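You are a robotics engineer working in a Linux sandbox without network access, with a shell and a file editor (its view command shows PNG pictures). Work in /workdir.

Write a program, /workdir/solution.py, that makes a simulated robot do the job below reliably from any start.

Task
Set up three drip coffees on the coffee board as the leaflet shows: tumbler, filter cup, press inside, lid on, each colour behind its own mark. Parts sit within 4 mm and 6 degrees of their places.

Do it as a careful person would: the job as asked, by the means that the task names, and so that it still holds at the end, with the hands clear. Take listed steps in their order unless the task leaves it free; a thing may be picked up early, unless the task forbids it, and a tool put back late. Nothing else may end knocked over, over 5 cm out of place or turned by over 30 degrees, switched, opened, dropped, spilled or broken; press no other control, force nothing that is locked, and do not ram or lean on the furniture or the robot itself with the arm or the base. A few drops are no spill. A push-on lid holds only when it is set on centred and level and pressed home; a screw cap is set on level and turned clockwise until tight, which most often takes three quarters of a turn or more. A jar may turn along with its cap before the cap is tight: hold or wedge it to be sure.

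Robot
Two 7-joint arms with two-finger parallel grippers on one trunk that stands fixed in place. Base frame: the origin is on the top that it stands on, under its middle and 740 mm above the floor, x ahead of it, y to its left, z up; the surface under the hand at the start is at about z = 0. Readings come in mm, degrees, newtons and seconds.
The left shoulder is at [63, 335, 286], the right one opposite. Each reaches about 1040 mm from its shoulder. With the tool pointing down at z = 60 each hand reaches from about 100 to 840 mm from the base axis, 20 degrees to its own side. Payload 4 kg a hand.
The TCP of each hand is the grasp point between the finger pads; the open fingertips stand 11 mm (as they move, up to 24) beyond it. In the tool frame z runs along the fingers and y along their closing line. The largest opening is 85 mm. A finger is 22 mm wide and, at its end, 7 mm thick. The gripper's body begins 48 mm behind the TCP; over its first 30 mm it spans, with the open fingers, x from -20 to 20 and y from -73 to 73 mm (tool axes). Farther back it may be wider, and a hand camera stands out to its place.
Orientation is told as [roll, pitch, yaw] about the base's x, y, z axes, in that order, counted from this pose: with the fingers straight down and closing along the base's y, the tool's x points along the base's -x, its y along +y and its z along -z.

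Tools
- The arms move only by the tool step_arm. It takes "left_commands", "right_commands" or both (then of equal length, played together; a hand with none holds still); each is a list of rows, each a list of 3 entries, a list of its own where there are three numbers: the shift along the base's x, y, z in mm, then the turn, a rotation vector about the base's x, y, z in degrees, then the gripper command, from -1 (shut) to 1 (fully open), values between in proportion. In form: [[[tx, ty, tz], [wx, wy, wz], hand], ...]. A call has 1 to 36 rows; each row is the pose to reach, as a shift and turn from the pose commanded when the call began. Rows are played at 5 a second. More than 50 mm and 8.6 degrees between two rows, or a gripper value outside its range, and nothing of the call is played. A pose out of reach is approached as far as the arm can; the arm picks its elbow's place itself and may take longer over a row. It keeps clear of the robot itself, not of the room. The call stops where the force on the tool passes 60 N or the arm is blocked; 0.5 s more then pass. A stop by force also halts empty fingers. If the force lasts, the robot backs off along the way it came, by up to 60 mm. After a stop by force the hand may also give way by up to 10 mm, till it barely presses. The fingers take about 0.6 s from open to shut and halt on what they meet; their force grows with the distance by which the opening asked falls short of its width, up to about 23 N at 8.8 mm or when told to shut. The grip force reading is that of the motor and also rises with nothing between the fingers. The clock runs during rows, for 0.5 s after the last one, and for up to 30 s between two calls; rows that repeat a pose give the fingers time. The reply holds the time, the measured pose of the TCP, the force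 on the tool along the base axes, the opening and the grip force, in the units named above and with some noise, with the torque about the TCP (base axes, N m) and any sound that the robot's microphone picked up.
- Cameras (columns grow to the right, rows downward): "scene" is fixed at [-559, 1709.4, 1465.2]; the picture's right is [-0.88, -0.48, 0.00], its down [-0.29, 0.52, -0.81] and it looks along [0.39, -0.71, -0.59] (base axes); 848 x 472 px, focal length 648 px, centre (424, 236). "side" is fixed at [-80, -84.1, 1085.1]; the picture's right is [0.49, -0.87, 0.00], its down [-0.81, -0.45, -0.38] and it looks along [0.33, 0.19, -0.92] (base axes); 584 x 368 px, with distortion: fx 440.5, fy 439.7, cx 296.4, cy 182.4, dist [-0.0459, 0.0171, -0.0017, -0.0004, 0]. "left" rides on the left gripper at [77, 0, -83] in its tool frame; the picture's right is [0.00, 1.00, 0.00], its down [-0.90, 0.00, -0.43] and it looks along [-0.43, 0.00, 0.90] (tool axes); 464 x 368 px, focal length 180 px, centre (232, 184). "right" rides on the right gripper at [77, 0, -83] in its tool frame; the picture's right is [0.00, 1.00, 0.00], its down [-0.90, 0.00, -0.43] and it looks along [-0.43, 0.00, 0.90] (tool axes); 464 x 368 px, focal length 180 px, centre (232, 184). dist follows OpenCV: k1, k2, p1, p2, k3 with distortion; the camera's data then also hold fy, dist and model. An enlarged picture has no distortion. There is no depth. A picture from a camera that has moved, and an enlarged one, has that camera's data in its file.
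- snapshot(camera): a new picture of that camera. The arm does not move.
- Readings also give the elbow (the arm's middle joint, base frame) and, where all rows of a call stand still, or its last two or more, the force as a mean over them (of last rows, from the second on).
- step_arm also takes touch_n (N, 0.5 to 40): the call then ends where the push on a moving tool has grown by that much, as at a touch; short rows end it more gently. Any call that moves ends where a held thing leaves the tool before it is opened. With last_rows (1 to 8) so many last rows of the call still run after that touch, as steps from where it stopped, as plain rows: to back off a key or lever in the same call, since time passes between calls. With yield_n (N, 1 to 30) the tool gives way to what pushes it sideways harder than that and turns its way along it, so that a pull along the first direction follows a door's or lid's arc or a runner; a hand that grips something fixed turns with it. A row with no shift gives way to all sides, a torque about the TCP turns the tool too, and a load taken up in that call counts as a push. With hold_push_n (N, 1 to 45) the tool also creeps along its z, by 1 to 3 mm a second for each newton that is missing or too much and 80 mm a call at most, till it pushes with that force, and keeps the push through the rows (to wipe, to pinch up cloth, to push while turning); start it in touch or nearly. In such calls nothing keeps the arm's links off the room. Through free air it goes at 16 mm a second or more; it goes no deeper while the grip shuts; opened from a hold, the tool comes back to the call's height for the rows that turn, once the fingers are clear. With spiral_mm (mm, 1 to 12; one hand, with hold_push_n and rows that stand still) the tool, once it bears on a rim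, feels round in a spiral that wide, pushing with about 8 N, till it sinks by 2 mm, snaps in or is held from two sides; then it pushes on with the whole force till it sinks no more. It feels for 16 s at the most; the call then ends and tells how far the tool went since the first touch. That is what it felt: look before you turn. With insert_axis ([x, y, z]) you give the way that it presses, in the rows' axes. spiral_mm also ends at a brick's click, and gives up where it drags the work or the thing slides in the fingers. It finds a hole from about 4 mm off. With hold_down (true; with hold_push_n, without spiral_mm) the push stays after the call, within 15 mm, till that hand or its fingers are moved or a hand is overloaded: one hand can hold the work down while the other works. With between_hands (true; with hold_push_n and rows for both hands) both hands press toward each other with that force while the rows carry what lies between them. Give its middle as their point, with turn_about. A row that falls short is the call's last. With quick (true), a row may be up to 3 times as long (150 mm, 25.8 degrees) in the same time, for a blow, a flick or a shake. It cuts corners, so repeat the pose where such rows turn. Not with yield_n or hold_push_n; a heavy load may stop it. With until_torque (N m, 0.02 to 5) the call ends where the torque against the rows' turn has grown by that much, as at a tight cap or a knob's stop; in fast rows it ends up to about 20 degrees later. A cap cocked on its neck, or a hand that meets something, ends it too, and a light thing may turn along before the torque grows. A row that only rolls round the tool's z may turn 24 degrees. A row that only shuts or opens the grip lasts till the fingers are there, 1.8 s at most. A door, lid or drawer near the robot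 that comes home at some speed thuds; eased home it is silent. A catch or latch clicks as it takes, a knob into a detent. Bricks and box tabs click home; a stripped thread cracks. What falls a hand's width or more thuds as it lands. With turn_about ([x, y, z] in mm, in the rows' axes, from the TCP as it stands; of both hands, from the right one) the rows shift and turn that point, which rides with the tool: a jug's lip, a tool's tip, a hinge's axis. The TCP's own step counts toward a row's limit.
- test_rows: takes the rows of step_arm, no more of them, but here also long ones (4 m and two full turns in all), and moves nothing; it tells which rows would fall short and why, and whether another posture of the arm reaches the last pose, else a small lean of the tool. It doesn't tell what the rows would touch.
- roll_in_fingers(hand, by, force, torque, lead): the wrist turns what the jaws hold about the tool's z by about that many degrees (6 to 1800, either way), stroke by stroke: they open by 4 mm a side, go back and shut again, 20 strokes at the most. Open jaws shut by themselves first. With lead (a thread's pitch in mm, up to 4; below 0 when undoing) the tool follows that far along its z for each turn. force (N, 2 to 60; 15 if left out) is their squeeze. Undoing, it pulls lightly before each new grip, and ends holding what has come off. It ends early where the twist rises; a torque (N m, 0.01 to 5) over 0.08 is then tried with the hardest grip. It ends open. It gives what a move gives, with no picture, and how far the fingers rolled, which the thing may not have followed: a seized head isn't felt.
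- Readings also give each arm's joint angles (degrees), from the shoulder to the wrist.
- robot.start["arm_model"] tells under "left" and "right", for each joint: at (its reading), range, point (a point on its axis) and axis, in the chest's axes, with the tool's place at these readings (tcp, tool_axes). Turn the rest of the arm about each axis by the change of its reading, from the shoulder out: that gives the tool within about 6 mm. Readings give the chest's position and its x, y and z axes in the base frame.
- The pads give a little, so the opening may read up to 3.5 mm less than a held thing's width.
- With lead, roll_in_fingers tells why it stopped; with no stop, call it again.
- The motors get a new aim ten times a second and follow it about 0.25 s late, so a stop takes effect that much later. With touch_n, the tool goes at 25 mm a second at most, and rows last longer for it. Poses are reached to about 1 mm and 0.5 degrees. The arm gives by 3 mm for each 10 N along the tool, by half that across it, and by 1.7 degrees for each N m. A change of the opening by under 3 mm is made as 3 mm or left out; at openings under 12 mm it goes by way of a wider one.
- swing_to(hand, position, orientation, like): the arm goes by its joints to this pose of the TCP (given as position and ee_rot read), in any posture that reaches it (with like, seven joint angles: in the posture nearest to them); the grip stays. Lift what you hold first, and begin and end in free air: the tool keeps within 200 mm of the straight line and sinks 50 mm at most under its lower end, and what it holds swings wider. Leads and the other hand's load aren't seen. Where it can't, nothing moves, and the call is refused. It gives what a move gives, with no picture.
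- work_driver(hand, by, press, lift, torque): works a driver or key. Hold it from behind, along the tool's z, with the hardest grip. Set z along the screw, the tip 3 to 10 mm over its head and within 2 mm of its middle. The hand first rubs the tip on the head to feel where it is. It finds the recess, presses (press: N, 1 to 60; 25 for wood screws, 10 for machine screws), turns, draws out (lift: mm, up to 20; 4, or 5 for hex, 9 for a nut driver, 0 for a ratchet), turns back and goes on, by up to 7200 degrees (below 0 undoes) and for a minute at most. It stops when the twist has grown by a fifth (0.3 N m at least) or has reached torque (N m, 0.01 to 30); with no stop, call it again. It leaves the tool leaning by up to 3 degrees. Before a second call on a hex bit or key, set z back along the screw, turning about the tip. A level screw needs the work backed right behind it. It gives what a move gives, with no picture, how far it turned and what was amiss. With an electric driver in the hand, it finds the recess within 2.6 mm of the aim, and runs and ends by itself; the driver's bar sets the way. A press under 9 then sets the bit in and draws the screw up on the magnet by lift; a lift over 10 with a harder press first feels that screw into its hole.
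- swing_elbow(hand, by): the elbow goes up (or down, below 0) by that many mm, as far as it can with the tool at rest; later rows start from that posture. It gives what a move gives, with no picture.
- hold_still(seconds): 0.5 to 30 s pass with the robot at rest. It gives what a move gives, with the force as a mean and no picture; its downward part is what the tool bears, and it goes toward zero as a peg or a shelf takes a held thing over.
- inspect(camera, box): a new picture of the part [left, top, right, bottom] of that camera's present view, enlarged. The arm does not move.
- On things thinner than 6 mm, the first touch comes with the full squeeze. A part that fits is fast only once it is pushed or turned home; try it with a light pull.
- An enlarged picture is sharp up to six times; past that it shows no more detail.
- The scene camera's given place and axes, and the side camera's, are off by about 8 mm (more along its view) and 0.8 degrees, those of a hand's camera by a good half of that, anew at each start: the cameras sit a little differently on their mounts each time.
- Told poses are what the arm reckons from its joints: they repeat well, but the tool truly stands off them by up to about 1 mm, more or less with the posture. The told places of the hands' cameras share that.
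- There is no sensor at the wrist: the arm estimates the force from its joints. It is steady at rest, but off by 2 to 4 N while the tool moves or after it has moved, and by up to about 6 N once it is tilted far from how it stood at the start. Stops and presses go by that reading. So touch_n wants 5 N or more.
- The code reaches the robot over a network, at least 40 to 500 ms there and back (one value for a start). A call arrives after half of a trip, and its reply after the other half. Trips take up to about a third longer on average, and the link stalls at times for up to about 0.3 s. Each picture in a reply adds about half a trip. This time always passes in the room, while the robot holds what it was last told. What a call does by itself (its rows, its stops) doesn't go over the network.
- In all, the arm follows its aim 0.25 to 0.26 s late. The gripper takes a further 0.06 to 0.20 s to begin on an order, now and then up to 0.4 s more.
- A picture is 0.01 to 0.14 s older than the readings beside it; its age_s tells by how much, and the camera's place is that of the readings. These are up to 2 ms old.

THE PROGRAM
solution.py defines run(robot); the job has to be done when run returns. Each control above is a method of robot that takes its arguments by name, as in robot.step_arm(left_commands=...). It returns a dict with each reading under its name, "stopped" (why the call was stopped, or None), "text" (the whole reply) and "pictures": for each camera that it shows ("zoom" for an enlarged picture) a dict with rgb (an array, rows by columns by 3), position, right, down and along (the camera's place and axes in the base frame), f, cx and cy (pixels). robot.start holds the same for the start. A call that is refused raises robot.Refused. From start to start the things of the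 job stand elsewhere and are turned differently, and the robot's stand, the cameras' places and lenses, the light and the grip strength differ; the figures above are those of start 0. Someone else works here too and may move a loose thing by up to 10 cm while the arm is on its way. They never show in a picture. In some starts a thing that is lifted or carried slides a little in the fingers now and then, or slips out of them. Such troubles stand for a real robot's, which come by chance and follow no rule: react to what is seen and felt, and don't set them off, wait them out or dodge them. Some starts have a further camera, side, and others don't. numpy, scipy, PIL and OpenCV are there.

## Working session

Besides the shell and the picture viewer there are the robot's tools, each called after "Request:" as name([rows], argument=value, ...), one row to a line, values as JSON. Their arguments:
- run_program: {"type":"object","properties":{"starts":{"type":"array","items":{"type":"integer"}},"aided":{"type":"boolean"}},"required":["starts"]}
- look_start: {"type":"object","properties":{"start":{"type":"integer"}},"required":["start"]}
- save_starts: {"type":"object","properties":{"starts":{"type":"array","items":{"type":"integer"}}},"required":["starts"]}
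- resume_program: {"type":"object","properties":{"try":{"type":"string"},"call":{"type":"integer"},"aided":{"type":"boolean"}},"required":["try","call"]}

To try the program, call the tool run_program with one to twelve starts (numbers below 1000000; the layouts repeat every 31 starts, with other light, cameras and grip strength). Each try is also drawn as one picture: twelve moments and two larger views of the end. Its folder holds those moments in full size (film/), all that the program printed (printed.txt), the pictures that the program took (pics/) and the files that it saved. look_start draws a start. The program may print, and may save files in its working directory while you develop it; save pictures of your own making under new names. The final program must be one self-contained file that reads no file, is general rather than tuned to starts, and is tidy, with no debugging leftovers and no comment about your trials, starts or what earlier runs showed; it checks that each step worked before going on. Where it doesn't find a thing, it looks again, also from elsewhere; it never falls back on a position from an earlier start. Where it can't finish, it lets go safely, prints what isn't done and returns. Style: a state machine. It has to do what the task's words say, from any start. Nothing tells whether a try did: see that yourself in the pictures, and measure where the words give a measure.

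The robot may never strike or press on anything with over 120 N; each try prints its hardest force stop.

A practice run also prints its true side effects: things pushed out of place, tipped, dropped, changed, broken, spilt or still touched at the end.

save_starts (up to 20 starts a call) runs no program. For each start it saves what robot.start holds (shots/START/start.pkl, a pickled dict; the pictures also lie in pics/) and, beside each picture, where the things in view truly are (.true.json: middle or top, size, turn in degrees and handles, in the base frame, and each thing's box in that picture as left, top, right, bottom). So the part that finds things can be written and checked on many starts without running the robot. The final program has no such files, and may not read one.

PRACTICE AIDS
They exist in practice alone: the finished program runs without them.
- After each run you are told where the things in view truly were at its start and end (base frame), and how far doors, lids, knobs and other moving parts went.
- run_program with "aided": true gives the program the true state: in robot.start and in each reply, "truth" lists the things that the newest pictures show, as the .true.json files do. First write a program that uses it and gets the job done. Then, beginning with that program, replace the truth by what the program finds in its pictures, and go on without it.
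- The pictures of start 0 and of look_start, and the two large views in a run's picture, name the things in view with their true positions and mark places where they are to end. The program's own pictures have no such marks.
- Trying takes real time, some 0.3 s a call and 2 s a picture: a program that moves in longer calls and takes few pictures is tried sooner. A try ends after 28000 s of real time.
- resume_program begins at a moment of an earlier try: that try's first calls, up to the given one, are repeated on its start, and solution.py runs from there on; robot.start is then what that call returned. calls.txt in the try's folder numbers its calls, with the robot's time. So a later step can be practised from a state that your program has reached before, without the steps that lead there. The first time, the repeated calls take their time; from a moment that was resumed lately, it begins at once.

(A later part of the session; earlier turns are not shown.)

```bash
cd /workdir && cat src/f_fit.py src/f_g_fallen.py; cat dev.py; cat ed.py; cat build.sh; cat finalerr.py
```

```text
# ------------------------------------------------------ measuring by outlines


def contrast(view, points, normals, looks):
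    """How clearly the picture shows an edge of the given look at each point."""
    pixel = 1.0 / view.scale(points.reshape(-1, 3).mean(0))
    thin = np.isin(looks, ("line", "groove", "holes"))
    gap = np.where(thin, max(1.6, 1.6 * pixel), max(0.5, pixel))[:, None] * normals
    inner, middle, outer = (view.sample(view.project(points + k * gap)) for k in (-1, 0, 1))
    return np.select([looks == "line", thin, looks == "rise", looks == "fall"],
                     [3.0 * (middle - np.maximum(inner, outer))[..., 2],
                      2.0 * (np.minimum(inner, outer) - middle).max(-1),
                      1.5 * (outer - inner).max(-1), 2.0 * (inner - outer)[..., 2]],
                     norm(outer - inner)) / (middle.max(-1) + 60.0)


def edges(view, points, normals, looks, reach):
    """The pixels of the clearest edge within reach of each point, and which are clear."""
    offsets = np.linspace(-reach, reach, 2 * int(reach / 0.2) + 1)
    profile = ndimage.gaussian_filter1d(
        contrast(view, points + offsets[:, None, None] * normals, normals, looks), 1.0, axis=0)
    peaks = (profile[1:-1] >= profile[:-2]) & (profile[1:-1] > profile[2:])
    nearness = 1 - 0.5 * (offsets[1:-1, None] / reach) ** 2
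    best, each = np.where(peaks, profile[1:-1] * nearness, -1).argmax(0) + 1, np.arange(len(points))
    before, top, after = (profile[best + k, each] for k in (-1, 0, 1))
    shift = offsets[best] + (offsets[1] - offsets[0]) * 0.5 * np.clip(
        (before - after) / np.minimum(before - 2 * top + after, -1e-9), -1, 1)
    return view.project(points + shift[:, None] * normals), peaks.any(0) & (top > np.where(looks == "holes", 0.2, 0.06))


def fit(views, model, start, expected, spread, reaches, hiders=lambda x: ()):
    """Fit a model to the edges in the views.

    The model gives points, outward normals, tangents, looks and the camera's mount for its
    parameters, which should lie within spread of those expected.  Returns the parameters and,
    for each view and point, whether it lies on an edge (not a number where it is hidden).
    """
    x = np.array(start, float)
    for reach in reaches:
        points, normals, tangents, looks, mount = model(x)
        found = []
        for view in views:
            view.mount = view.mount if mount is None else mount
            seen = view.sees(points, hiders(x)) & view.inside(view.project(points), 6.0)
            pixels, clear = edges(view, points, normals, looks, reach)
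            along = unit(view.project(points + 0.1 * tangents) - view.project(points))
            found.append((view, seen, seen & clear, pixels, along[:, ::-1] * [1, -1] / view.scale(points.mean(0))))

        def misses(x):
            points, *_, mount = model(x)
            return [dot(view.project(points, mount) - pixels, across) for view, _, _, pixels, across in found]

        def residuals(x):
            miss = np.concatenate([m[good] for m, (_, _, good, _, _) in zip(misses(x), found)]) / (0.12 * reach)
            return np.concatenate([np.sign(miss) * np.sqrt(np.log1p(miss ** 2)), (x - expected) / spread])

        x = least_squares(residuals, x, x_scale=spread, max_nfev=25).x
    return x, np.array([np.where(seen & (good | (looks != "holes")), good & (np.abs(miss) < 0.6), np.nan)
                        for miss, (_, seen, good, _, _) in zip(misses(x), found)])


def support(hits):
    """The share of the visible outline that lies on edges; small if little of it is visible."""
    return float(np.nansum(hits) / max(np.isfinite(hits).sum(), 25))


def board_outline():
    """Points on the edges of the board's top, its marks and its recesses, with their normals."""
    points, normals = [], []
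    for middle, half, counts in [(np.zeros(2), BOARD_HALF, (24, 10))] + [(m, MARK_HALF, (12, 5)) for m in MARKS]:
        for axis, side in itertools.product((0, 1), (-1, 1)):
            normal = side * np.eye(2)[1 - axis]
            for share in np.linspace(-0.85, 0.85, counts[axis]):
                points.append(middle + half * (normal + share * np.eye(2)[axis]))
                normals.append(normal)
    for middle, angle in itertools.product(RECESSES, np.arange(0.0, 360.0, 10.0)):
        normals.append(heading(angle)[:2])
        points.append(middle + RECESS_RADIUS * normals[-1])
    return at_height(points, BOARD_TOP), at_height(normals, 0.0)


BOARD_POINTS, BOARD_NORMALS = board_outline()


def board_model(frame, mount=None):
    normals = to_base([0.0, 0.0, frame[2]], BOARD_NORMALS)
    return to_base(frame, BOARD_POINTS), normals, np.cross(UP, normals), np.full(len(normals), "step"), mount


def snap_board(view, frame, reach, hiders=()):
    """The frame near this one at which most of the board's outline lies on edges."""
    seen = view.sees(to_base(frame, BOARD_POINTS), hiders)
    for step in (reach / 8, reach / 24):
        frames = frame + grid(np.arange(-8, 9), np.arange(-8, 9), np.arange(-4, 5)) * step * [1, 1, 0.4]
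        normals = to_base(frames * [0, 0, 1], BOARD_NORMALS[seen])
        clear = contrast(view, to_base(frames, BOARD_POINTS[seen]), normals, np.full(seen.sum(), "step"))
        frame = frames[np.minimum(clear, 0.3).sum(-1).argmax()]
    return frame


def measure_board(view, frame, hiders=()):
    """The board's frame in one view, and how well it is borne out."""
    frame, hits = fit([view], board_model, snap_board(view, frame, 12.0, hiders), frame, np.array([9.0, 9.0, 3.0]),
                      (2.5, 1.5), lambda x: hiders)
    return frame, support(hits) if np.isfinite(hits).sum() > 60 else 0.0


def calibrate(views, frame):
    """The camera's mount and the board's frame from several views of the board."""
    spread = np.array([8.0, 8.0, 8.0, 0.8, 0.8, 0.8, 20.0, 20.0, 5.0])
    x = np.r_[np.zeros(6), frame]
    frames = [snap_board(view, frame, 24.0) for view in views]
    targets = [view.project(to_base(f, BOARD_POINTS[::9])) for view, f in zip(views, frames)]

    def misses(y):
        points = to_base(y[6:], BOARD_POINTS[::9])
        return np.concatenate([((view.project(points, y[:6]) - target) / view.scale(points[0]))[view.inside(target)]
                               .ravel() for view, target in zip(views, targets)] + [(y - x) / spread])

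    rough = least_squares(misses, x, loss="soft_l1").x
    x, hits = fit(views, lambda y: board_model(y[6:], y[:6]), rough, x, spread, (7.0, 5.0, 3.0, 2.0, 1.5))
    return x[:6], x[6:], [support(h) for h in hits]


def part_model(kind, foot, axis):
    counts = [72 if radius > 10 else 24 for radius, _, _ in kind.rings]
    rings = [circle(foot, axis, radius, height, n) for (radius, height, _), n in zip(kind.rings, counts)]
    points, normals = (np.concatenate(column, -2) for column in zip(*rings))
    tangents = np.cross(np.asarray(axis)[..., None, :], normals)
    return points, normals, tangents, np.repeat([look for _, _, look in kind.rings], counts), None


def measure_part(view, kind, place, offsets, spread, hiders=()):
    """Find a part whose foot and axis are place(x), with x expected within spread of zero.

    The offsets are searched first.  Returns x and how well it is borne out.
    """
    def opaque(x):
        return [p for p in (*hiders, Part(kind, None, *place(x))) if p.kind is not TUMBLER]

    points, normals, _, looks, _ = part_model(kind, *place(offsets))
    seen = view.sees(part_model(kind, *place(0 * spread))[0], opaque(0 * spread))
    if seen.sum() < 15:
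        return 0 * spread, 0.0
    clear = contrast(view, points[:, seen], np.broadcast_to(normals, points.shape)[:, seen], looks[seen])
    merit = np.clip(clear / 0.35, 0.0, 1.0).mean(-1) - 0.03 * np.sqrt(1 + norm(offsets / spread) ** 2)
    x, hits = fit([view], lambda x: part_model(kind, *place(x)), offsets[merit.argmax()], 0 * spread, spread,
                  (1.6, 1.0, 0.8), opaque)
    return x, support(hits)


def locate(view, kind, guess, reach, hiders=()):
    """An upright part of this kind near a foot, and how well it is borne out."""
    steps = np.arange(-reach, reach + 0.1, 1.0 if reach < 25 else 1.5)
    x, score = measure_part(view, kind, lambda x: (guess + at_height(x, 0.0), UP), grid(steps, steps),
                            np.array([reach, reach]), hiders)
    part = Part(kind, None, guess + at_height(x, 0.0))
    part.colour = part_colour(view, part)
    return part, score


def patch(view, part, radii, height):
    """The tones on circles round a part's axis, where they can be seen."""
    points = np.concatenate([circle(part.foot, part.axis, r, height, 24)[0] for r in radii])
    seen = view.sees(points, [part] if part.kind is not TUMBLER else ())
    return view.sample(view.project(points[seen] if seen.any() else points), view.tones)


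def part_colour(view, part):
    if not part.kind.coloured:
        return None
    return colour_of(patch(view, part, (32, 34, 36), 9.0) if part.kind is CUP else patch(view, part, (19, 23, 27), 10.0))


def likeness(view, part):
    """How far the tones inside a part's outline are those of its kind, from 0 to 1."""
    if part.kind is TUMBLER:
        milk = patch(view, part, (5, 11, 17), 23.0)
        return np.mean((milk[:, 0] < -0.1) & (milk[:, 1] > -0.36) & (milk[:, 2] > -0.45))
    if part.kind is CUP:
        return np.mean(patch(view, part, (8, 15, 21), 66.1)[:, 2] < -0.25)
    if part.kind is PRESS:
        return np.mean(patch(view, part, (12, 17, 22), 4.1)[:, 0] < -0.1)
    knob, disc = patch(view, part, (1, 3, 5), 30.1), patch(view, part, (19, 23, 27), 10.0)
    return min(np.mean((knob[:, 2] < 0.0) & (knob[:, 0] < 0.1)), np.mean(~is_wood(disc)),
               np.mean(norm(disc - np.median(knob, 0)) > 0.3))


def identify(view, foot, reach, hiders=()):
    """The upright part that stands near a place, or None."""
    found = [(score * likeness(view, part), part)
             for part, score in (locate(view, kind, foot, reach, hiders) for kind in ORDER)]
    score, part = max(found, key=lambda f: f[0])
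    return part if score > 0.45 else None


def measure_hold(view, hold):
    """How a part sits in the fingers now, and how well that is borne out.

    It is taken to have slid along its axis, unless a free shift and turn fit clearly better.
    """
    tcp, axes = view.tool
    kind, grip = hold.part.kind, hold.part.grip
    pinch = grip.height - grip.depth
    ways = np.array([np.cross(hold.axis, [0, 1, 0]), [0, 1, 0], -hold.axis])

    def in_tool(x):
        lean = np.radians(hold.lean + x[..., 3:])
        axis = np.sin(lean) * [1, 0, 0] - np.cos(lean) * UP
        return (hold.foot + pinch * hold.axis) * [1, 0, 1] + x[..., :3] @ ways - pinch * axis, axis

    def place(x):
        foot, axis = in_tool(x)
        return tcp + foot @ axes.T, axis @ axes.T

    slides = np.arange(-6.0, hold.part.overlap)
    x, score = measure_part(view, kind, place, grid([0], [0], slides, [0]), np.array([0.2, 0.4, 5.0, 0.05]))
    if score < 0.7:
        offsets = grid(np.arange(-7, 7.1, 1.0), [0], slides[:20:2], np.arange(-15, 15.1, 3.0))
        free, better = measure_part(view, kind, place, offsets, np.array([2.0, 0.4, 2.0, 2.0]))
        if better > score + 0.22:
            x, score = free, better
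    return Hold(hold.part, *in_tool(x)), score


def measure_seat(view, part, hiders=()):
    """A part in its stack with its height and tilt left free, and how well it is borne out."""
    def place(x):
        return part.foot + x[..., :3], unit(UP + np.radians(at_height(x[..., 3:], 0.0)))

    offsets = grid(np.arange(-6, 6.1), np.arange(-6, 6.1), [0, 3, 6], [-6, 0, 6], [-6, 0, 6])
    x, score = measure_part(view, part.kind, place, offsets, np.array([3.0, 3.0, 1.5, 2.0, 2.0]), hiders)
    return Part(part.kind, part.colour, *place(x), part.slot), score


def read_marks(views, board):
    """The colour of each mark on the board."""
    colours = []
    for middle in MARKS:
        points = to_base(board, at_height(middle + grid(np.arange(-18, 19, 6), (-4, 0, 4)), BOARD_TOP))
        colours.append(colour_of(np.concatenate(
            [view.sample(view.project(points), view.tones)[view.sees(points)] for view in views] + [np.zeros((1, 3))])))
    return colours


# ---------------------------------------------------- parts that have fallen over

DIRECTIONS = 8


def edge_maps(view, centre, known):
    """For three tolerances and each direction, how near a pixel is to a clear edge that runs that way."""
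    logs, scale = np.log(view.rgb + 25.0), view.scale(centre)
    gx, gy = (cv2.Sobel(logs, cv2.CV_32F, *order) / 8 for order in ((1, 0), (0, 1)))
    free = view.masked(np.ones(logs.shape[:2]))
    for part in known:
        for radius, *heights in part.kind.outline:
            rims = np.concatenate([circle(part.foot, part.axis, radius + 1.5, z, 24)[0] for z in heights])
            cv2.fillConvexPoly(free, cv2.convexHull(view.project(rims).clip(-3000, 3000).astype(np.int32)), 0.0)
    maps = {4.0: [], 2.0: [], 1.0: []}
    for angle in np.arange(DIRECTIONS) * np.pi / DIRECTIONS:
        along, across = gx * np.cos(angle) + gy * np.sin(angle), gy * np.cos(angle) - gx * np.sin(angle)
        edge = np.clip(((np.abs(across) - 1.2 * np.abs(along)).max(-1) - 0.006) / 0.022, 0, 1) * free
        for tolerance, images in maps.items():
            size = 1 + 2 * int(0.7 * tolerance * scale)
            near = cv2.dilate(edge, cv2.getStructuringElement(cv2.MORPH_ELLIPSE, (size, size)))
            images.append(cv2.GaussianBlur(near, (0, 0), 0.45 * tolerance * scale))
    return {tolerance: np.array(images, np.float32) for tolerance, images in maps.items()}


def contour(kind, axis, sight):
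    """The edges that a part shows along a line of sight: points from its middle, and their directions."""
    side = unit(np.cross(axis, sight + 1e-4))
    turns = heading(np.arange(0.0, 360.0, 18.0))
    out = turns[:, :1] * side + turns[:, 1:2] * np.cross(side, axis)
    points, directions = [], []
    for radius, height, face in kind.edges:
        shown = (out @ sight > -0.05) | (face * axis @ sight >= 0)
        shown &= (radius > 10) | (np.arange(len(out)) % 2 == 0)
        points.append(radius * out[shown] + height * axis)
        directions.append(np.cross(axis, out[shown]))
    if abs(axis @ sight) < 0.85:
        points += [[sign * radius * side + height * axis] for radius, height in kind.flanks for sign in (1, -1)]
        directions.append(np.tile(axis, (2 * len(kind.flanks), 1)))
    return np.concatenate(points) - axis * kind.height / 2, np.concatenate(directions)


def contour_scores(maps, tolerance, kind, axis, middles):
    """How well a part with this axis fits the edges in all views, for each of these middles."""
    centre, total = middles.mean(0), 0.0
    for view, images in maps:
        points, directions = contour(kind, axis, unit(view.camera()[0] - centre))
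        run = view.project(centre + points + directions) - view.project(centre + points)
        which = np.round(bearing(run) * DIRECTIONS / 180).astype(int) % DIRECTIONS
        columns, rows = np.moveaxis(view.project(middles[:, None] + points).astype(int), -1, 0)
        _, height, width = images[tolerance].shape
        total += images[tolerance][which, rows.clip(0, height - 1), columns.clip(0, width - 1)].mean(-1)
    return total / len(maps)


def settle(maps, kind, axis, middle, tolerances):
    """The pose near this one that fits best, as (score, axis, middle)."""
    shifts = grid(*[(-1, 0, 1)] * 3) * [0.6, 0.6, 1.0]
    for tolerance in tolerances:
        axes = [axis, *circle(axis, axis, 0.026 * tolerance, 0.0, 6)[0]]
        scores = np.array([contour_scores(maps, tolerance, kind, unit(a), middle + tolerance * shifts) for a in axes])
        best, shift = np.unravel_index(scores.argmax(), scores.shape)
        axis, middle = unit(axes[best]), middle + tolerance * shifts[shift]
    return scores.max(), axis, middle


def find_fallen(views, kind, base, reach, floors, known):
    """A part in any pose near a place, resting at about one of these heights over it, and how well it fits."""
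    maps = [(view, edge_maps(view, base + 35.0 * UP, known)) for view in views]
    steps = np.arange(-reach, reach + 1, 4.0)
    places = base + grid(steps, steps, floors)
    tries = []
    for tilt in np.arange(0.0, 136.0, 15.0):
        sine, cosine = np.sin(np.radians(tilt)), np.cos(np.radians(tilt))
        middles = places + UP * (kind.drop(tilt) + cosine * kind.height / 2)
        for angle in np.linspace(0, 360, 1 + int(23.5 * sine), endpoint=False):
            axis = sine * heading(angle) + cosine * UP
            scores = contour_scores(maps, 4.0, kind, axis, middles)
            tries.append((scores.max(), axis, middles[scores.argmax()]))
    for keep, tolerances in ((24, (4.0, 4.0, 2.0, 2.0)), (6, (2.0, 2.0, 1.0, 1.0, 1.0, 1.0))):
        tries = [settle(maps, kind, axis, middle, tolerances)
                 for _, axis, middle in sorted(tries, key=lambda t: -t[0])[:keep]]
    found = [(Part(kind, None, middle - axis * kind.height / 2, axis), score) for score, axis, middle in tries]
    return max(((part, score * (part.lowest > -10.0 and part.tilt < 150.0)) for part, score in found), key=lambda f: f[1])


def still_lies(view, part):
    """How well a picture bears out the pose of a part that is astray."""
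    return settle([(view, edge_maps(view, part.middle, ()))], part.kind, part.axis, part.middle, (2.0, 1.0))[0]



# ---- development wrapper: logs every picture with the arms' state
import pickle as _pk, time as _tm
_LOG = []
_SEED = 0
_DROP = dict(tumbler=.02, cup=.02, press=.02, lid=.02)
_JOB = []
_WILD = {}
_COUNT = {}
_TAG = ['']
_ARMS = []
class _Robot:
    def __init__(s, r):
        s._r = r; s.start = r.start; s.Refused = r.Refused; s.truth = r.start.get('truth'); s.state = {k: v for k, v in r.start.items() if k not in ('pictures', 'text', 'truth')}
        s.pictures = 0; s.calls = 0; s.rng = np.random.default_rng(int(abs(sum(r.start['left_position'])) * 10) + _SEED)
        _LOG.append(dict(tag='start', st=dict(s.state), truth=s.truth))
    def __getattr__(s, name):
        def call(**kw):
            drop = None
            if name == 'step_arm' and _DROP:
                import inspect as _i
                fs = [f.function for f in _i.stack(0)[1:7]]
                a = next((a for a in _ARMS if a.hold is not None and a.name + '_commands' in kw), None)
                if a is not None and a.hold.part.kind.name in _DROP and a.holds and any(f in fs for f in ('carry', 'align')) and not a.hold.part.astray:
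                    rows = kw[a.name + '_commands']
                    hit = np.flatnonzero(s.rng.random(len(rows)) < _DROP[a.hold.part.kind.name] * np.array([1.0 if _JOB[0].room.gap(at_height(a.aim[0] + q[0], 20.0)[None], _JOB[0].room.parts)[0] < 15 else 0.1 for q in rows]))
                    if len(hit) and _COUNT.get(a.hold.part.kind.name, 0) < 1 and not (_WILD and 'align' in fs):
                        _COUNT[a.hold.part.kind.name] = _COUNT.get(a.hold.part.kind.name, 0) + 1
                        i = hit[0]; g = min(1.0, 2 * (a.hold.part.grip.width + 7) / 85 - 1)
                        kw[a.name + '_commands'] = rows[:i] + [[q[0], q[1], g] for q in rows[i:i + 4]]; drop = a, kw[a.name + '_commands'][-1], fs
                        if _WILD: kw[a.name + '_commands'] = rows[:i + 1]
            r = getattr(s._r, name)(**kw); s.calls += 1
            if drop:
                if _WILD:
                    a = drop[0]; a.read(r); c = a.name + '_commands'; t = min(_WILD[a.hold.part.kind.name], 60) * s.rng.choice([-1, 1]); y = a.axes[:, 1]
                    up = max(20, 130 - a.position[2]); g = min(1.0, 2 * (a.hold.part.grip.width + 12) / 85 - 1); n = 10
                    t = max(t, -45); go = [[[0, 0, up * k / 4], [0, 0, 0], -1] for k in range(1, 5)] + [[[0, 0, up], (y * t * k / n).tolist(), -1] for k in range(1, n + 1)]
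                    if _WILD[a.hold.part.kind.name] > 100: go[-3:] = [[q[0], q[1], g] for q in go[-3:]]
                    s._r.step_arm(**{c: go + [[go[-1][0], go[-1][1], g]] * 4 + [[[0, 0, up + 30], (y * t * k / n).tolist(), g] for k in range(n, -1, -1)]})
                r = s._r.step_arm(**{drop[0].name + '_commands': [[[0, 0, 0], [0, 0, 0], -1]] * 5}); s.calls += 1
                r['stopped'] = 'INJECTED: the held thing left the tool'
                print('DEV drop', drop[0].hold.part.name, 'align' if 'align' in drop[2] else 'carry', np.array(r[drop[0].name + '_position']), r[drop[0].name + '_opening'])
            s.state.update({k: v for k, v in r.items() if k.startswith(('left_', 'right_', 'time_s'))})
            if r.get('truth'): s.truth = r['truth']
            if name == 'test_rows' and 'fall short' in r['text']: print('DEV test', r['text'][:260])
            if r.get('stopped'): print('   . stop', s.calls, r['time_s'], r['stopped'][:110], r['left_position'], r['right_position'], [l for l in r['text'].split('\n') if 'sound' in l or 'heard' in l])
            for c, p in (r.get('pictures') or {}).items():
                s.pictures += 1
                q = {k: v for k, v in p.items() if k != 'rgb'}; q['png'] = cv2.imencode('.png', p['rgb'])[1]
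                import inspect as _i
                tag = '<'.join(f.function for f in _i.stack(0)[1:6])
                _LOG.append(dict(tag=tag, note=_TAG[0], camera=kw.get('camera'), call=s.calls, pic=q, truth=r.get('truth'),
                                 st={k: v for k, v in s.state.items() if k != 'arm_model'}, mounts={a.name: a.mount.copy() for a in _ARMS},
                                 holds={a.name: (a.hold.part.kind.name, a.hold.foot.copy(), a.hold.axis.copy()) for a in _ARMS if a.hold}))
            return r
        return call
_run = run
_print = print
_OUT = []
_R = []
def print(*a):
    line = ' '.join(str(x) for x in a)
    _OUT.append(f"[{_R[0].calls if _R else 0} {_R[0].state.get('time_s') if _R else 0}] " + line)
    if not line.startswith(('DEV', '   . stop', 'not done')): _print(_OUT[-1][:200])
_init = Arm.__init__
def _arm_init(self, *a):
    _init(self, *a); _ARMS.append(self)
Arm.__init__ = _arm_init
_jinit = Job.__init__
def _job_init(self, *a):
    _jinit(self, *a); _JOB[:] = [self]
Job.__init__ = _job_init
def run(robot):
    np.set_printoptions(precision=1, suppress=True, linewidth=170)
    r = _Robot(robot); _R[:] = [r]; t0 = _tm.process_time()
    try:
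        _run(r)
    finally:
        print('dev: calls', r.calls, 'pictures', r.pictures, 'robot time', r.state.get('time_s'), 'cpu', round(_tm.process_time() - t0))
        open('dev.txt', 'w').write('\n'.join(_OUT) + '\n')
        _pk.dump(_LOG, open('log.pkl', 'wb'))
def sub(f,old,new):
    s=open(f).read(); assert s.count(old)==1,(f,old,s.count(old)); open(f,'w').write(s.replace(old,new))
def between(f,a,b,new):
    s=open(f).read(); i=s.index(a); j=s.index(b,i) if b else len(s); open(f,'w').write(s[:i]+new+s[j:])
A,B,C,D,E,F,G=[f'/workdir/src/{n}.py' for n in('a_head','b_arm','c_room','d_view','e_find','f_fit','g_job')]
DEV='/workdir/dev.py'
#!/bin/bash
cd /workdir; cat src/[a-h]_*.py > solution.py
[ "$1" = final ] || cat dev.py >> solution.py
python -c "import solution" && wc -l solution.py
import pickle,sys,glob,numpy as np
np.set_printoptions(precision=1,suppress=True,linewidth=170)
Z={'tumbler':51,'cup':117,'press':127,'lid':159}; PAR={'cup':'tumbler','press':'cup','lid':'cup'}
E={k:[] for k in Z}; U={k:[] for k in PAR}
for run in sys.argv[1:]:
    L=pickle.load(open(f'{run}/log.pkl','rb')); last={}; b=None
    for l in L:
        for t in l['truth'] or []:
            if 'board' in t['name']: b=t
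    a=np.radians(b['yaw']); R=np.array([[np.cos(a),-np.sin(a)],[np.sin(a),np.cos(a)]]); S=[np.array(b['centre'][:2])+R@[x,8] for x in(-105,0,105)]
    for l in L:
        for t in l['truth'] or []:
            for k,z in Z.items():
                for i,s in enumerate(S):
                    if k in t['name'] and abs(t['centre'][2]-z)<2 and np.linalg.norm(t['centre'][:2]-s)<9: last[k,i]=(np.array(t['centre'][:2])-s,t['tilt'])
    if len(last)<12: continue
    for (k,i),(e,t) in last.items():
        E[k].append(np.linalg.norm(e))
        if k in PAR: U[k].append(np.linalg.norm(e-last[PAR[k],i][0]))
    w=max(last,key=lambda q:np.linalg.norm(last[q][0]))
    print(run[5:],'worst',w,round(np.linalg.norm(last[w][0]),1),'tilt',max(t for e,t in last.values()),[last[k,w[1]][0] for k in Z] if np.linalg.norm(last[w][0])>2.4 else '')
for k in Z: print(k,'slot rms',np.sqrt(np.mean(np.square(E[k]))).round(2),np.sort(E[k])[-4:],*(('| parent rms',np.sqrt(np.mean(np.square(U[k]))).round(2),np.sort(U[k])[-4:]) if k in PAR else ()))
```

```bash
cd /workdir && ls runs | tail -40; cat runs/018_start104/dev.txt | cut -c1-200 | grep -v "DEV hold" | head -150
```

```text
010_start13
010_start2
010_start20
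010_start22
010_start26
010_start4
010_start9
011_start10
011_start11
011_start12
011_start14
011_start15
011_start16
011_start22
011_start3
011_start5
011_start6
011_start7
011_start8
012_start17
012_start18
012_start19
012_start21
012_start23
012_start24
013_start25
013_start27
013_start28
014_start27
015_start25
016_start25
016_start28
016_start29
016_start30
017_start29
018_start101
018_start102
018_start103
018_start104
018_start105
[40 65.2] DEV calibrate left [-1.14, -0.37, -3.9, 0.11, 0.65, -0.31] [178.2 162.7 177.7] [0.98, 0.81, 0.98, 0.95] ['silver', 'gold', 'red']
[63 103.2] DEV calibrate right [-0.26, -6.21, -3.61, -0.42, -0.11, 0.02] [177.3 163.  177.7] [1.0, 0.97, 0.99, 0.99] ['silver', 'gold', 'red']
[72 123.1] DEV blob [150. 585.  12.] ('press', array([146.7, 585.5,   0. ]))
[76 128.0] DEV blob [295. 730.  12.] ('tumbler', array([311.3, 706.9,   0. ]))
[79 132.3] DEV blob [180. 395.  12.] ('press', array([174.3, 396. ,   0. ]))
[83 137.2] DEV blob [265. 550.  12.] ('press', array([260.4, 550.7,   0. ]))
[84 137.2] DEV blob [355. 550.  12.] ('tumbler', array([363.5, 546.3,   0. ]))
[88 143.4] DEV blob [365. 405.  12.] ('tumbler', array([371. , 417.5,   0. ]))
[92 149.9] DEV blob [195.  20.  12.] ('gold lid', array([190.9,  20.7,   0. ]))
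[96 154.8] DEV blob [375.  10.  12.] ('red cup', array([376.9,   9.1,   0. ]))
[97 154.8] DEV blob [ 370. -120.   12.] ('silver cup', array([ 372.4, -121.5,    0. ]))
[101 160.5] DEV blob [ 265. -120.   12.] ('red lid', array([ 261.3, -122.9,    0. ]))
[102 160.5] DEV blob [185. -85.  12.] ('silver lid', array([181.9, -88. ,   0. ]))
[109 175.5] DEV blob [ 410. -235.   12.] ('gold cup', array([ 417.6, -242.7,    0. ]))
[118 192.0] DEV take tumbler left [371.  417.8   0. ] [0.2 0.1 0. ] 0.73 [-0.   0.5 -0.2]
[119 194.1] DEV grip tumbler 57.0 [-1.1  0.   1.4]
[120 196.3]    . stop 120 196.3 stopped in row 9 (left hand): the held thing left the tool; the commanded pose is now the measured one [371.6, 418.2, 114.4] [146.5, -563.9, 359.9] []
[120 196.3] take: the tumbler left the fingers
[122 200.1] the tumbler is not where it was
[132 212.8] DEV blob [370. 415.  12.] ('tumbler', array([366.7, 419.3,   0. ]))
[138 225.5] DEV take tumbler left [366.6 419.6   0. ] [0.2 0.4 0. ] 0.79 [-0.2  0.3 -0. ]
[139 227.6] DEV grip tumbler 55.9 [0.9 0.6 1. ]
[144 238.0] DEV board [0.9 0.2 0.1] 0.88
[150 247.5]    . stop 150 247.5 stopped in row 11 (left hand): the force on the tool changed by as much as was asked; the commanded pose now l [72.2, 160.6, 68.3] [146.5, -563.9, 359.9] []
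[150 247.5] DEV down tumbler [ 0.6 -0.8 -0.3] [-0.3  0.   0.1] [-1.   0.9  2.5]
[153 251.8] DEV seat tumbler [0.1 0.8 0.4] 0.2 0.97
[159 262.8] DEV take tumbler left [363.2 546.2   0. ] [0.3 0.4 0. ] 0.72 [-0.2 -0.1 -0.6]
[160 264.9] DEV grip tumbler 57.0 [ 0.2 -0.3  1.7]
[164 272.6] DEV board [ 0.1 -0.1 -0. ] 0.87
[168 280.3]    . stop 168 280.3 stopped in row 11 (left hand): the force on the tool changed by as much as was asked; the commanded pose now l [176.8, 155.5, 72.6] [146.5, -563.9, 359.9] []
[168 280.3] DEV down tumbler [ 0.1 -0.4 -0.1] [-0.9 -0.1 -0.3] [-0.6  0.2  2. ]
[171 284.1] DEV seat tumbler [-0.1  0.5  0.7] 0.1 0.99
[177 295.5] DEV take tumbler left [310.9 706.8   0. ] [0.1 0.4 0. ] 0.74 [ 0.1 -0.6  0.3]
[178 297.6] DEV grip tumbler 57.4 [-0.6  0.1  1.1]
[183 309.3] DEV board [-0.3 -0.4 -0.1] 0.96
[187 317.2]    . stop 187 317.2 stopped in row 11 (left hand): the force on the tool changed by as much as was asked; the commanded pose now l [282.8, 150.1, 73.7] [146.5, -563.9, 359.9] []
[187 317.2] DEV down tumbler [ 0.2  0.3 -0.2] [-0.4 -1.  -0.3] [-0.5  0.3  1.8]
[190 321.0] DEV seat tumbler [-0.1 -0.2  0.5] 0.3 0.93
[201 345.5] DEV take red cup right [377.    9.1   0. ] [ 0.5 -0.3  0. ] 1.0 [0.3 0.2 0. ]
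[202 347.7] DEV grip red cup 57.0 [ 0.  -0.9  2.2]
[206 355.9] DEV under tumbler [-0.7  0.5  0. ] [-0.6  1.3  0. ] 0.94
[210 363.6]    . stop 210 363.6 stopped in row 12 (right hand): the force on the tool changed by as much as was asked; the commanded pose now  [184.8, 546.3, 359.8] [71.5, 160.3, 134.3] []
[210 363.6] DEV down red cup [-0.6 -0.1 -0.3] [-0.3  0.5  0.2] [-0.4 -0.8  2. ]
[222 387.6] DEV seat red cup [ 0.4 -0.1 -0.9] 0.4 0.89
[232 409.1] DEV take silver cup right [ 372.5 -121.     0. ] [ 0.7 -0.4  0. ] 0.99 [ 0.2 -0.4  0.3]
[233 411.1] DEV grip silver cup 55.9 [0.6 0.2 1.2]
[237 413.7] DEV drop silver cup carry [267.   91.8 172.4] 0.0
[237 419.6]    . stop 237 419.6 INJECTED: the held thing left the tool [184.9, 546.4, 359.9] [267.0, 91.8, 172.4] []
[237 419.6] carry: the silver cup left the fingers
[239 423.6] the silver cup is not where it was
[241 423.6] DEV seat tumbler [-0.6 -0.1  0.9] 0.3 1.0
[242 423.6] DEV seat tumbler [0.  0.8 1.2] 0.5 0.88
[250 440.6] DEV seat red cup [ 0.4 -0.2 -1.8] 0.4 0.77
[262 456.5] DEV blob [190.  20.  12.] ('gold lid', array([191. ,  20.7,   0. ]))
[270 466.4] DEV stray cup [282.5 150.2  90. ] [290.1 171.  132.2] 105 0.28
[277 476.2] DEV stray cup [177.6 155.2  90. ] [157.8 180.  128.5] 71 0.31
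[284 484.1] DEV stray cup [282.9 158.4   0. ] [320.9 159.8  29.3] 105 0.37
[292 498.9] DEV stray cup [178.  162.7   0. ] [138.4 201.1  63. ] 80 0.4
[300 511.9] DEV stray cup [ 72.6 160.2 150. ] [ 67.4 186.6 163.3] 99 0.45
[308 522.4] DEV stray cup [ 73.1 167.    0. ] [ 42.1 139.   35. ] 101 0.32
[317 543.9] DEV take gold cup right [ 417.9 -243.2    0. ] [-0.2 -0.1  0. ] 1.0 [-0.5  0.5 -0.7]
[318 546.1] DEV grip gold cup 57.0 [ 0.1 -0.5  2.3]
[322 553.9] DEV under tumbler [-0.4  1.1  0. ] [-0.5  1.6  0. ] 0.94
[326 561.7]    . stop 326 561.7 stopped in row 12 (right hand): the force on the tool changed by as much as was asked; the commanded pose now  [185.2, 546.3, 359.4] [175.9, 157.5, 156.0] []
[326 561.7] DEV down gold cup [-0.2 -0.  -0.1] [0.1 0.7 0.2] [-0.1 -0.9  1.7]
[329 565.7] DEV seat gold cup [ 0.1 -0.8 -0.6] 0.3 0.99
[376 641.7] DEV blob [155. 575.  12.] ('press', array([146.7, 585.3,   0. ]))
[379 645.6] DEV blob [180. 395.  12.] ('press', array([174.5, 396. ,   0. ]))
[383 650.3] DEV blob [265. 545.  12.] ('press', array([260.3, 550.6,   0. ]))
[387 657.6] DEV blob [180.  25.  12.] ('gold lid', array([191.1,  20.5,   0. ]))
[388 657.6] DEV blob [185. -90.  12.] ('silver lid', array([182.2, -89.1,   0. ]))
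[396 673.7] DEV blob [ 255. -130.   12.] None
[399 676.8] DEV blob [ 255. -130.   12.] None
[405 682.4] DEV stray cup [ 255. -130.    0.] [ 238.4 -123.8   43.7] 25 0.85
[405 682.4] DEV stray lid [ 255. -130.    0.] [ 302. -151.   18.] 116 0.57
[415 701.7] DEV stray lid [282.9 158.4   0. ] [339.3 155.8  22. ] 99 0.69
[423 722.5] DEV lies silver cup right [ 232.1 -121.2  133.4  -24.4  -10.6] 14.999999999999998 0.85
[425 728.5] DEV grip silver cup 55.1 [ 0.2 -0.5  1.8]
[429 737.5]    . stop 429 737.5 stopped in row 13 (right hand): the force on the tool changed by as much as was asked; the commanded pose now  [184.8, 546.0, 360.2] [339.8, -139.2, 56.9] []
[438 759.5] DEV take silver cup right [ 341.2 -140.9    0. ] [-2.7  1.8  0. ] 0.35 [-0.6  0.1  0.8]
[438 759.5] take: the silver cup is not between the fingers
[444 775.5] the silver cup is not where it was
[452 785.9] DEV blob [ 350. -145.   12.] ('silver cup', array([ 336.6, -138.6,    0. ]))
[458 804.6] DEV take silver cup right [ 341.2 -140.9    0. ] [-2.7  1.8  0. ] 0.36 [-0.4 -0.  -0.3]
[458 804.6] take: the silver cup is not between the fingers
[466 825.0] DEV take silver cup right [ 343.4 -139.6    0. ] [-3.2 -3.1  0. ] 0.31 [-0.8 -0.1 -0.3]
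[466 825.0] take: the silver cup is not between the fingers
[474 847.4] DEV take silver cup right [ 340.8 -139.1    0. ] [-2.   0.9  0. ] 0.49 [ 0.2 -1.1 -0.5]
[475 849.6] DEV grip silver cup 55.1 [0.5 0.9 3.5]
[480 860.3] DEV under tumbler [-0.5  0.4  0. ] [-0.6  0.2  0. ] 0.97
[484 868.5]    . stop 484 868.5 stopped in row 13 (right hand): the force on the tool changed by as much as was asked; the commanded pose now  [184.8, 546.0, 360.2] [281.0, 151.2, 134.7] []
[484 868.5] DEV down silver cup [-0.5  0.5  0.4] [-0.2  0.8  0.3] [-0.3 -1.8  1.5]
[492 879.4] DEV seat silver cup [-0.8  0.  -1.5] 0.3 0.79
[502 905.2] DEV take press left [259.8 550.6   0. ] [-0.1  0.1  0. ] 1.0 [-0.1  0.   0.6]
[503 906.9] DEV grip press 14.4 [ 0.7 -0.9  1.5]
[508 916.9] DEV under red cup [-0. -0.  0.] [-0.3  1.1  0. ] 0.77
[512 925.5]    . stop 512 925.5 stopped in row 11 (left hand): the force on the tool changed by as much as was asked; the commanded pose now l [71.3, 156.3, 155.2] [146.0, -564.9, 359.3] []
[512 925.5] DEV down press [ 0.3 -0.4 -0.3] [-0.3 -0.8 -1.5] [ 0.2 -0.3  2. ]
[515 929.4] DEV seat press [ 0.6 -0.8 -0.3] 0.2 0.82
[522 950.7] DEV take press left [146.6 585.5   0. ] [-0.2 -0.2  0. ] 0.99 [-0.   0.3  0.5]
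[523 952.4] DEV grip press 14.4 [ 0.7 -0.3  2.1]
[528 961.8] DEV under silver cup [-0.1 -0.5  0. ] [-1.5 -0.3  0. ] 0.77
[532 970.3]    . stop 532 970.3 stopped in row 11 (left hand): the force on the tool changed by as much as was asked; the commanded pose now l [281.8, 147.4, 155.3] [146.0, -564.9, 359.3] []
[532 970.3] DEV down press [-0.2 -0.7 -0.1] [-0.4 -0.4 -0.4] [ 0.5 -0.1  2.5]
[535 974.1] DEV seat press [-0.2 -0.1 -0.4] 0.8 0.99
[541 991.8] DEV take press left [173.9 396.2   0. ] [-0.4 -0.5  0. ] 0.99 [ 0.  -0.5 -0.3]
[542 993.5] DEV grip press 14.4 [ 0.8 -0.7  0.6]
[550 1005.1]    . stop 550 1005.1 stopped in row 11 (left hand): the force on the tool changed by as much as was asked; the commanded pose now l [346.3, 501.3, 43.1] [146.0, -564.9, 359.3] []
[550 1005.1] DEV down press [-0.3  0.  -0.2] [-0.5 -0.5 -0.1] [-0.5 -0.6  2. ]
[558 1023.6] DEV take press left [340.2 500.1   0. ] [-0.4 -0.5  0. ] 1.0 [-0.2 -0.8  0.1]
[559 1025.6] DEV grip press 14.4 [0.3 0.  2.9]
[563 1033.1] DEV under gold cup [-0.1  0.3  0. ] [-0.4  1.1  0. ] 0.78
[567 1041.8]    . stop 567 1041.8 stopped in row 11 (left hand): the force on the tool changed by as much as was asked; the commanded pose now l [177.0, 155.5, 155.3] [146.0, -564.9, 359.3] []
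[567 1041.8] DEV down press [-0.   0.3 -0.6] [ 0.  -0.5 -0.8] [-0.5  0.3  3.7]
[570 1046.0] DEV seat press [ 0.3 -0.  -1. ] 0.1 0.99
[576 1061.9] DEV take gold lid left [190.8  20.9   0. ] [0.1 0.2 0. ] 0.96 [0.6 0.  0.2]
[577 1063.6] DEV grip gold lid 16.6 [-0.2  0.3  2. ]
[581 1069.7] DEV under gold cup [-0.1 -0.1  0. ] [-0.5  1.1  0. ] 0.84
[585 1076.7]    . stop 585 1076.7 stopped in row 10 (left hand): the force on the tool changed by as much as was asked; the commanded pose now l [177.2, 154.9, 185.4] [146.0, -564.9, 359.3] []
[585 1076.7] DEV down gold lid [ 0.1  0.5 -0.3] [-0.3 -0.6  0.2] [-0.5  0.   3.2]
[588 1080.5] DEV seat gold lid [-0.1  0.   0.2] 0.4 0.94
[598 1105.7] DEV take silver lid right [181.8 -88.6   0. ] [0.3 0.1 0. ] 1.0 [-0.1  0.4 -0.1]
[599 1107.3] DEV grip silver lid 16.6 [ 0.1 -0.1  1.5]
[603 1113.3] DEV under silver cup [ 0.4 -0.2  0. ] [-1.1 -0.5  0. ] 0.95
[607 1120.7]    . stop 607 1120.7 stopped in row 12 (right hand): the force on the tool changed by as much as was asked; the commanded pose now  [184.7, 545.7, 359.6] [284.6, 153.9, 182.6] []
[607 1120.7] DEV down silver lid [-0.3 -0.5 -1. ] [0.6 0.6 0.7] [ 0.7 -0.1  1.7]
[610 1124.5] DEV seat silver lid [-0.   0.3 -0.4] 0.4 0.99
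[610 1124.5] no clear way to bring a lid to the board
[653 1199.2] DEV blob [ 275. -140.   12.] ('red lid', array([ 276.7, -143.7,    0. ]))
[659 1208.8] DEV take red lid right [ 276.4 -143.5    0. ] [0.3 0.1 0. ] 0.9 [-0.1 -0.1 -0.3]
[660 1210.5] DEV grip red lid 16.3 [1.5 0.8 1.5]
[665 1213.6] DEV drop red lid carry [ 38.6 160.  222.9] 0.0
[665 1220.3]    . stop 665 1220.3 INJECTED: the held thing left the tool [184.9, 546.0, 359.6] [38.6, 160.0, 222.9] []
[665 1220.3] carry: the red lid left the fingers
[667 1224.1] the red lid is not where it was
[673 1230.0] DEV seat silver lid [-0.5  0.4  3. ] 2.0 0.94
[677 1234.1] DEV seat silver lid [-0.1  0.7 -0.4] 0.1 0.95
[684 1247.8] DEV seat gold lid [ 0.3 -0.2  0.6] 1.2 0.76
[685 1247.8] DEV seat press [ 0.9 -0.7  0.7] 0.1 0.98
[698 1269.6] DEV blob [ 60. -55.  12.] None
[702 1274.0] DEV blob [ 60. -55.  12.] None
[709 1288.6] DEV blob [ 120. -175.   12.] ('red lid', array([ 123.7, -188.5,    0. ]))
[716 1299.2] DEV take red lid right [ 124.4 -188.6    0. ] [ 0.1 -0.2  0. ] 0.94 [-0.3 -0.2  0.4]
[717 1300.8] DEV grip red lid 16.6 [0.3 0.4 1.4]
[722 1309.8] DEV under red cup [-0.4  0.8  0. ] [-0.7  1.9  0. ] 0.89
[726 1317.1]    . stop 726 1317.1 stopped in row 12 (right hand): the force on the tool changed by as much as was asked; the commanded pose now  [185.6, 545.7, 359.7] [79.9, 162.1, 186.6] []
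[726 1317.1] DEV down red lid [ 0.3 -0.   0.3] [0.3 0.6 0.1] [ 0.1 -0.2  2.5]
[737 1338.5] DEV seat red lid [0.4 0.4 5.2] 1.1 0.8
[741 1344.3] DEV seat red lid [ 0.6  0.6 -0.4] 0.3 0.95
[745 1347.3] DEV seat silver lid [0.3 0.7 0.4] 1.1 0.9
```

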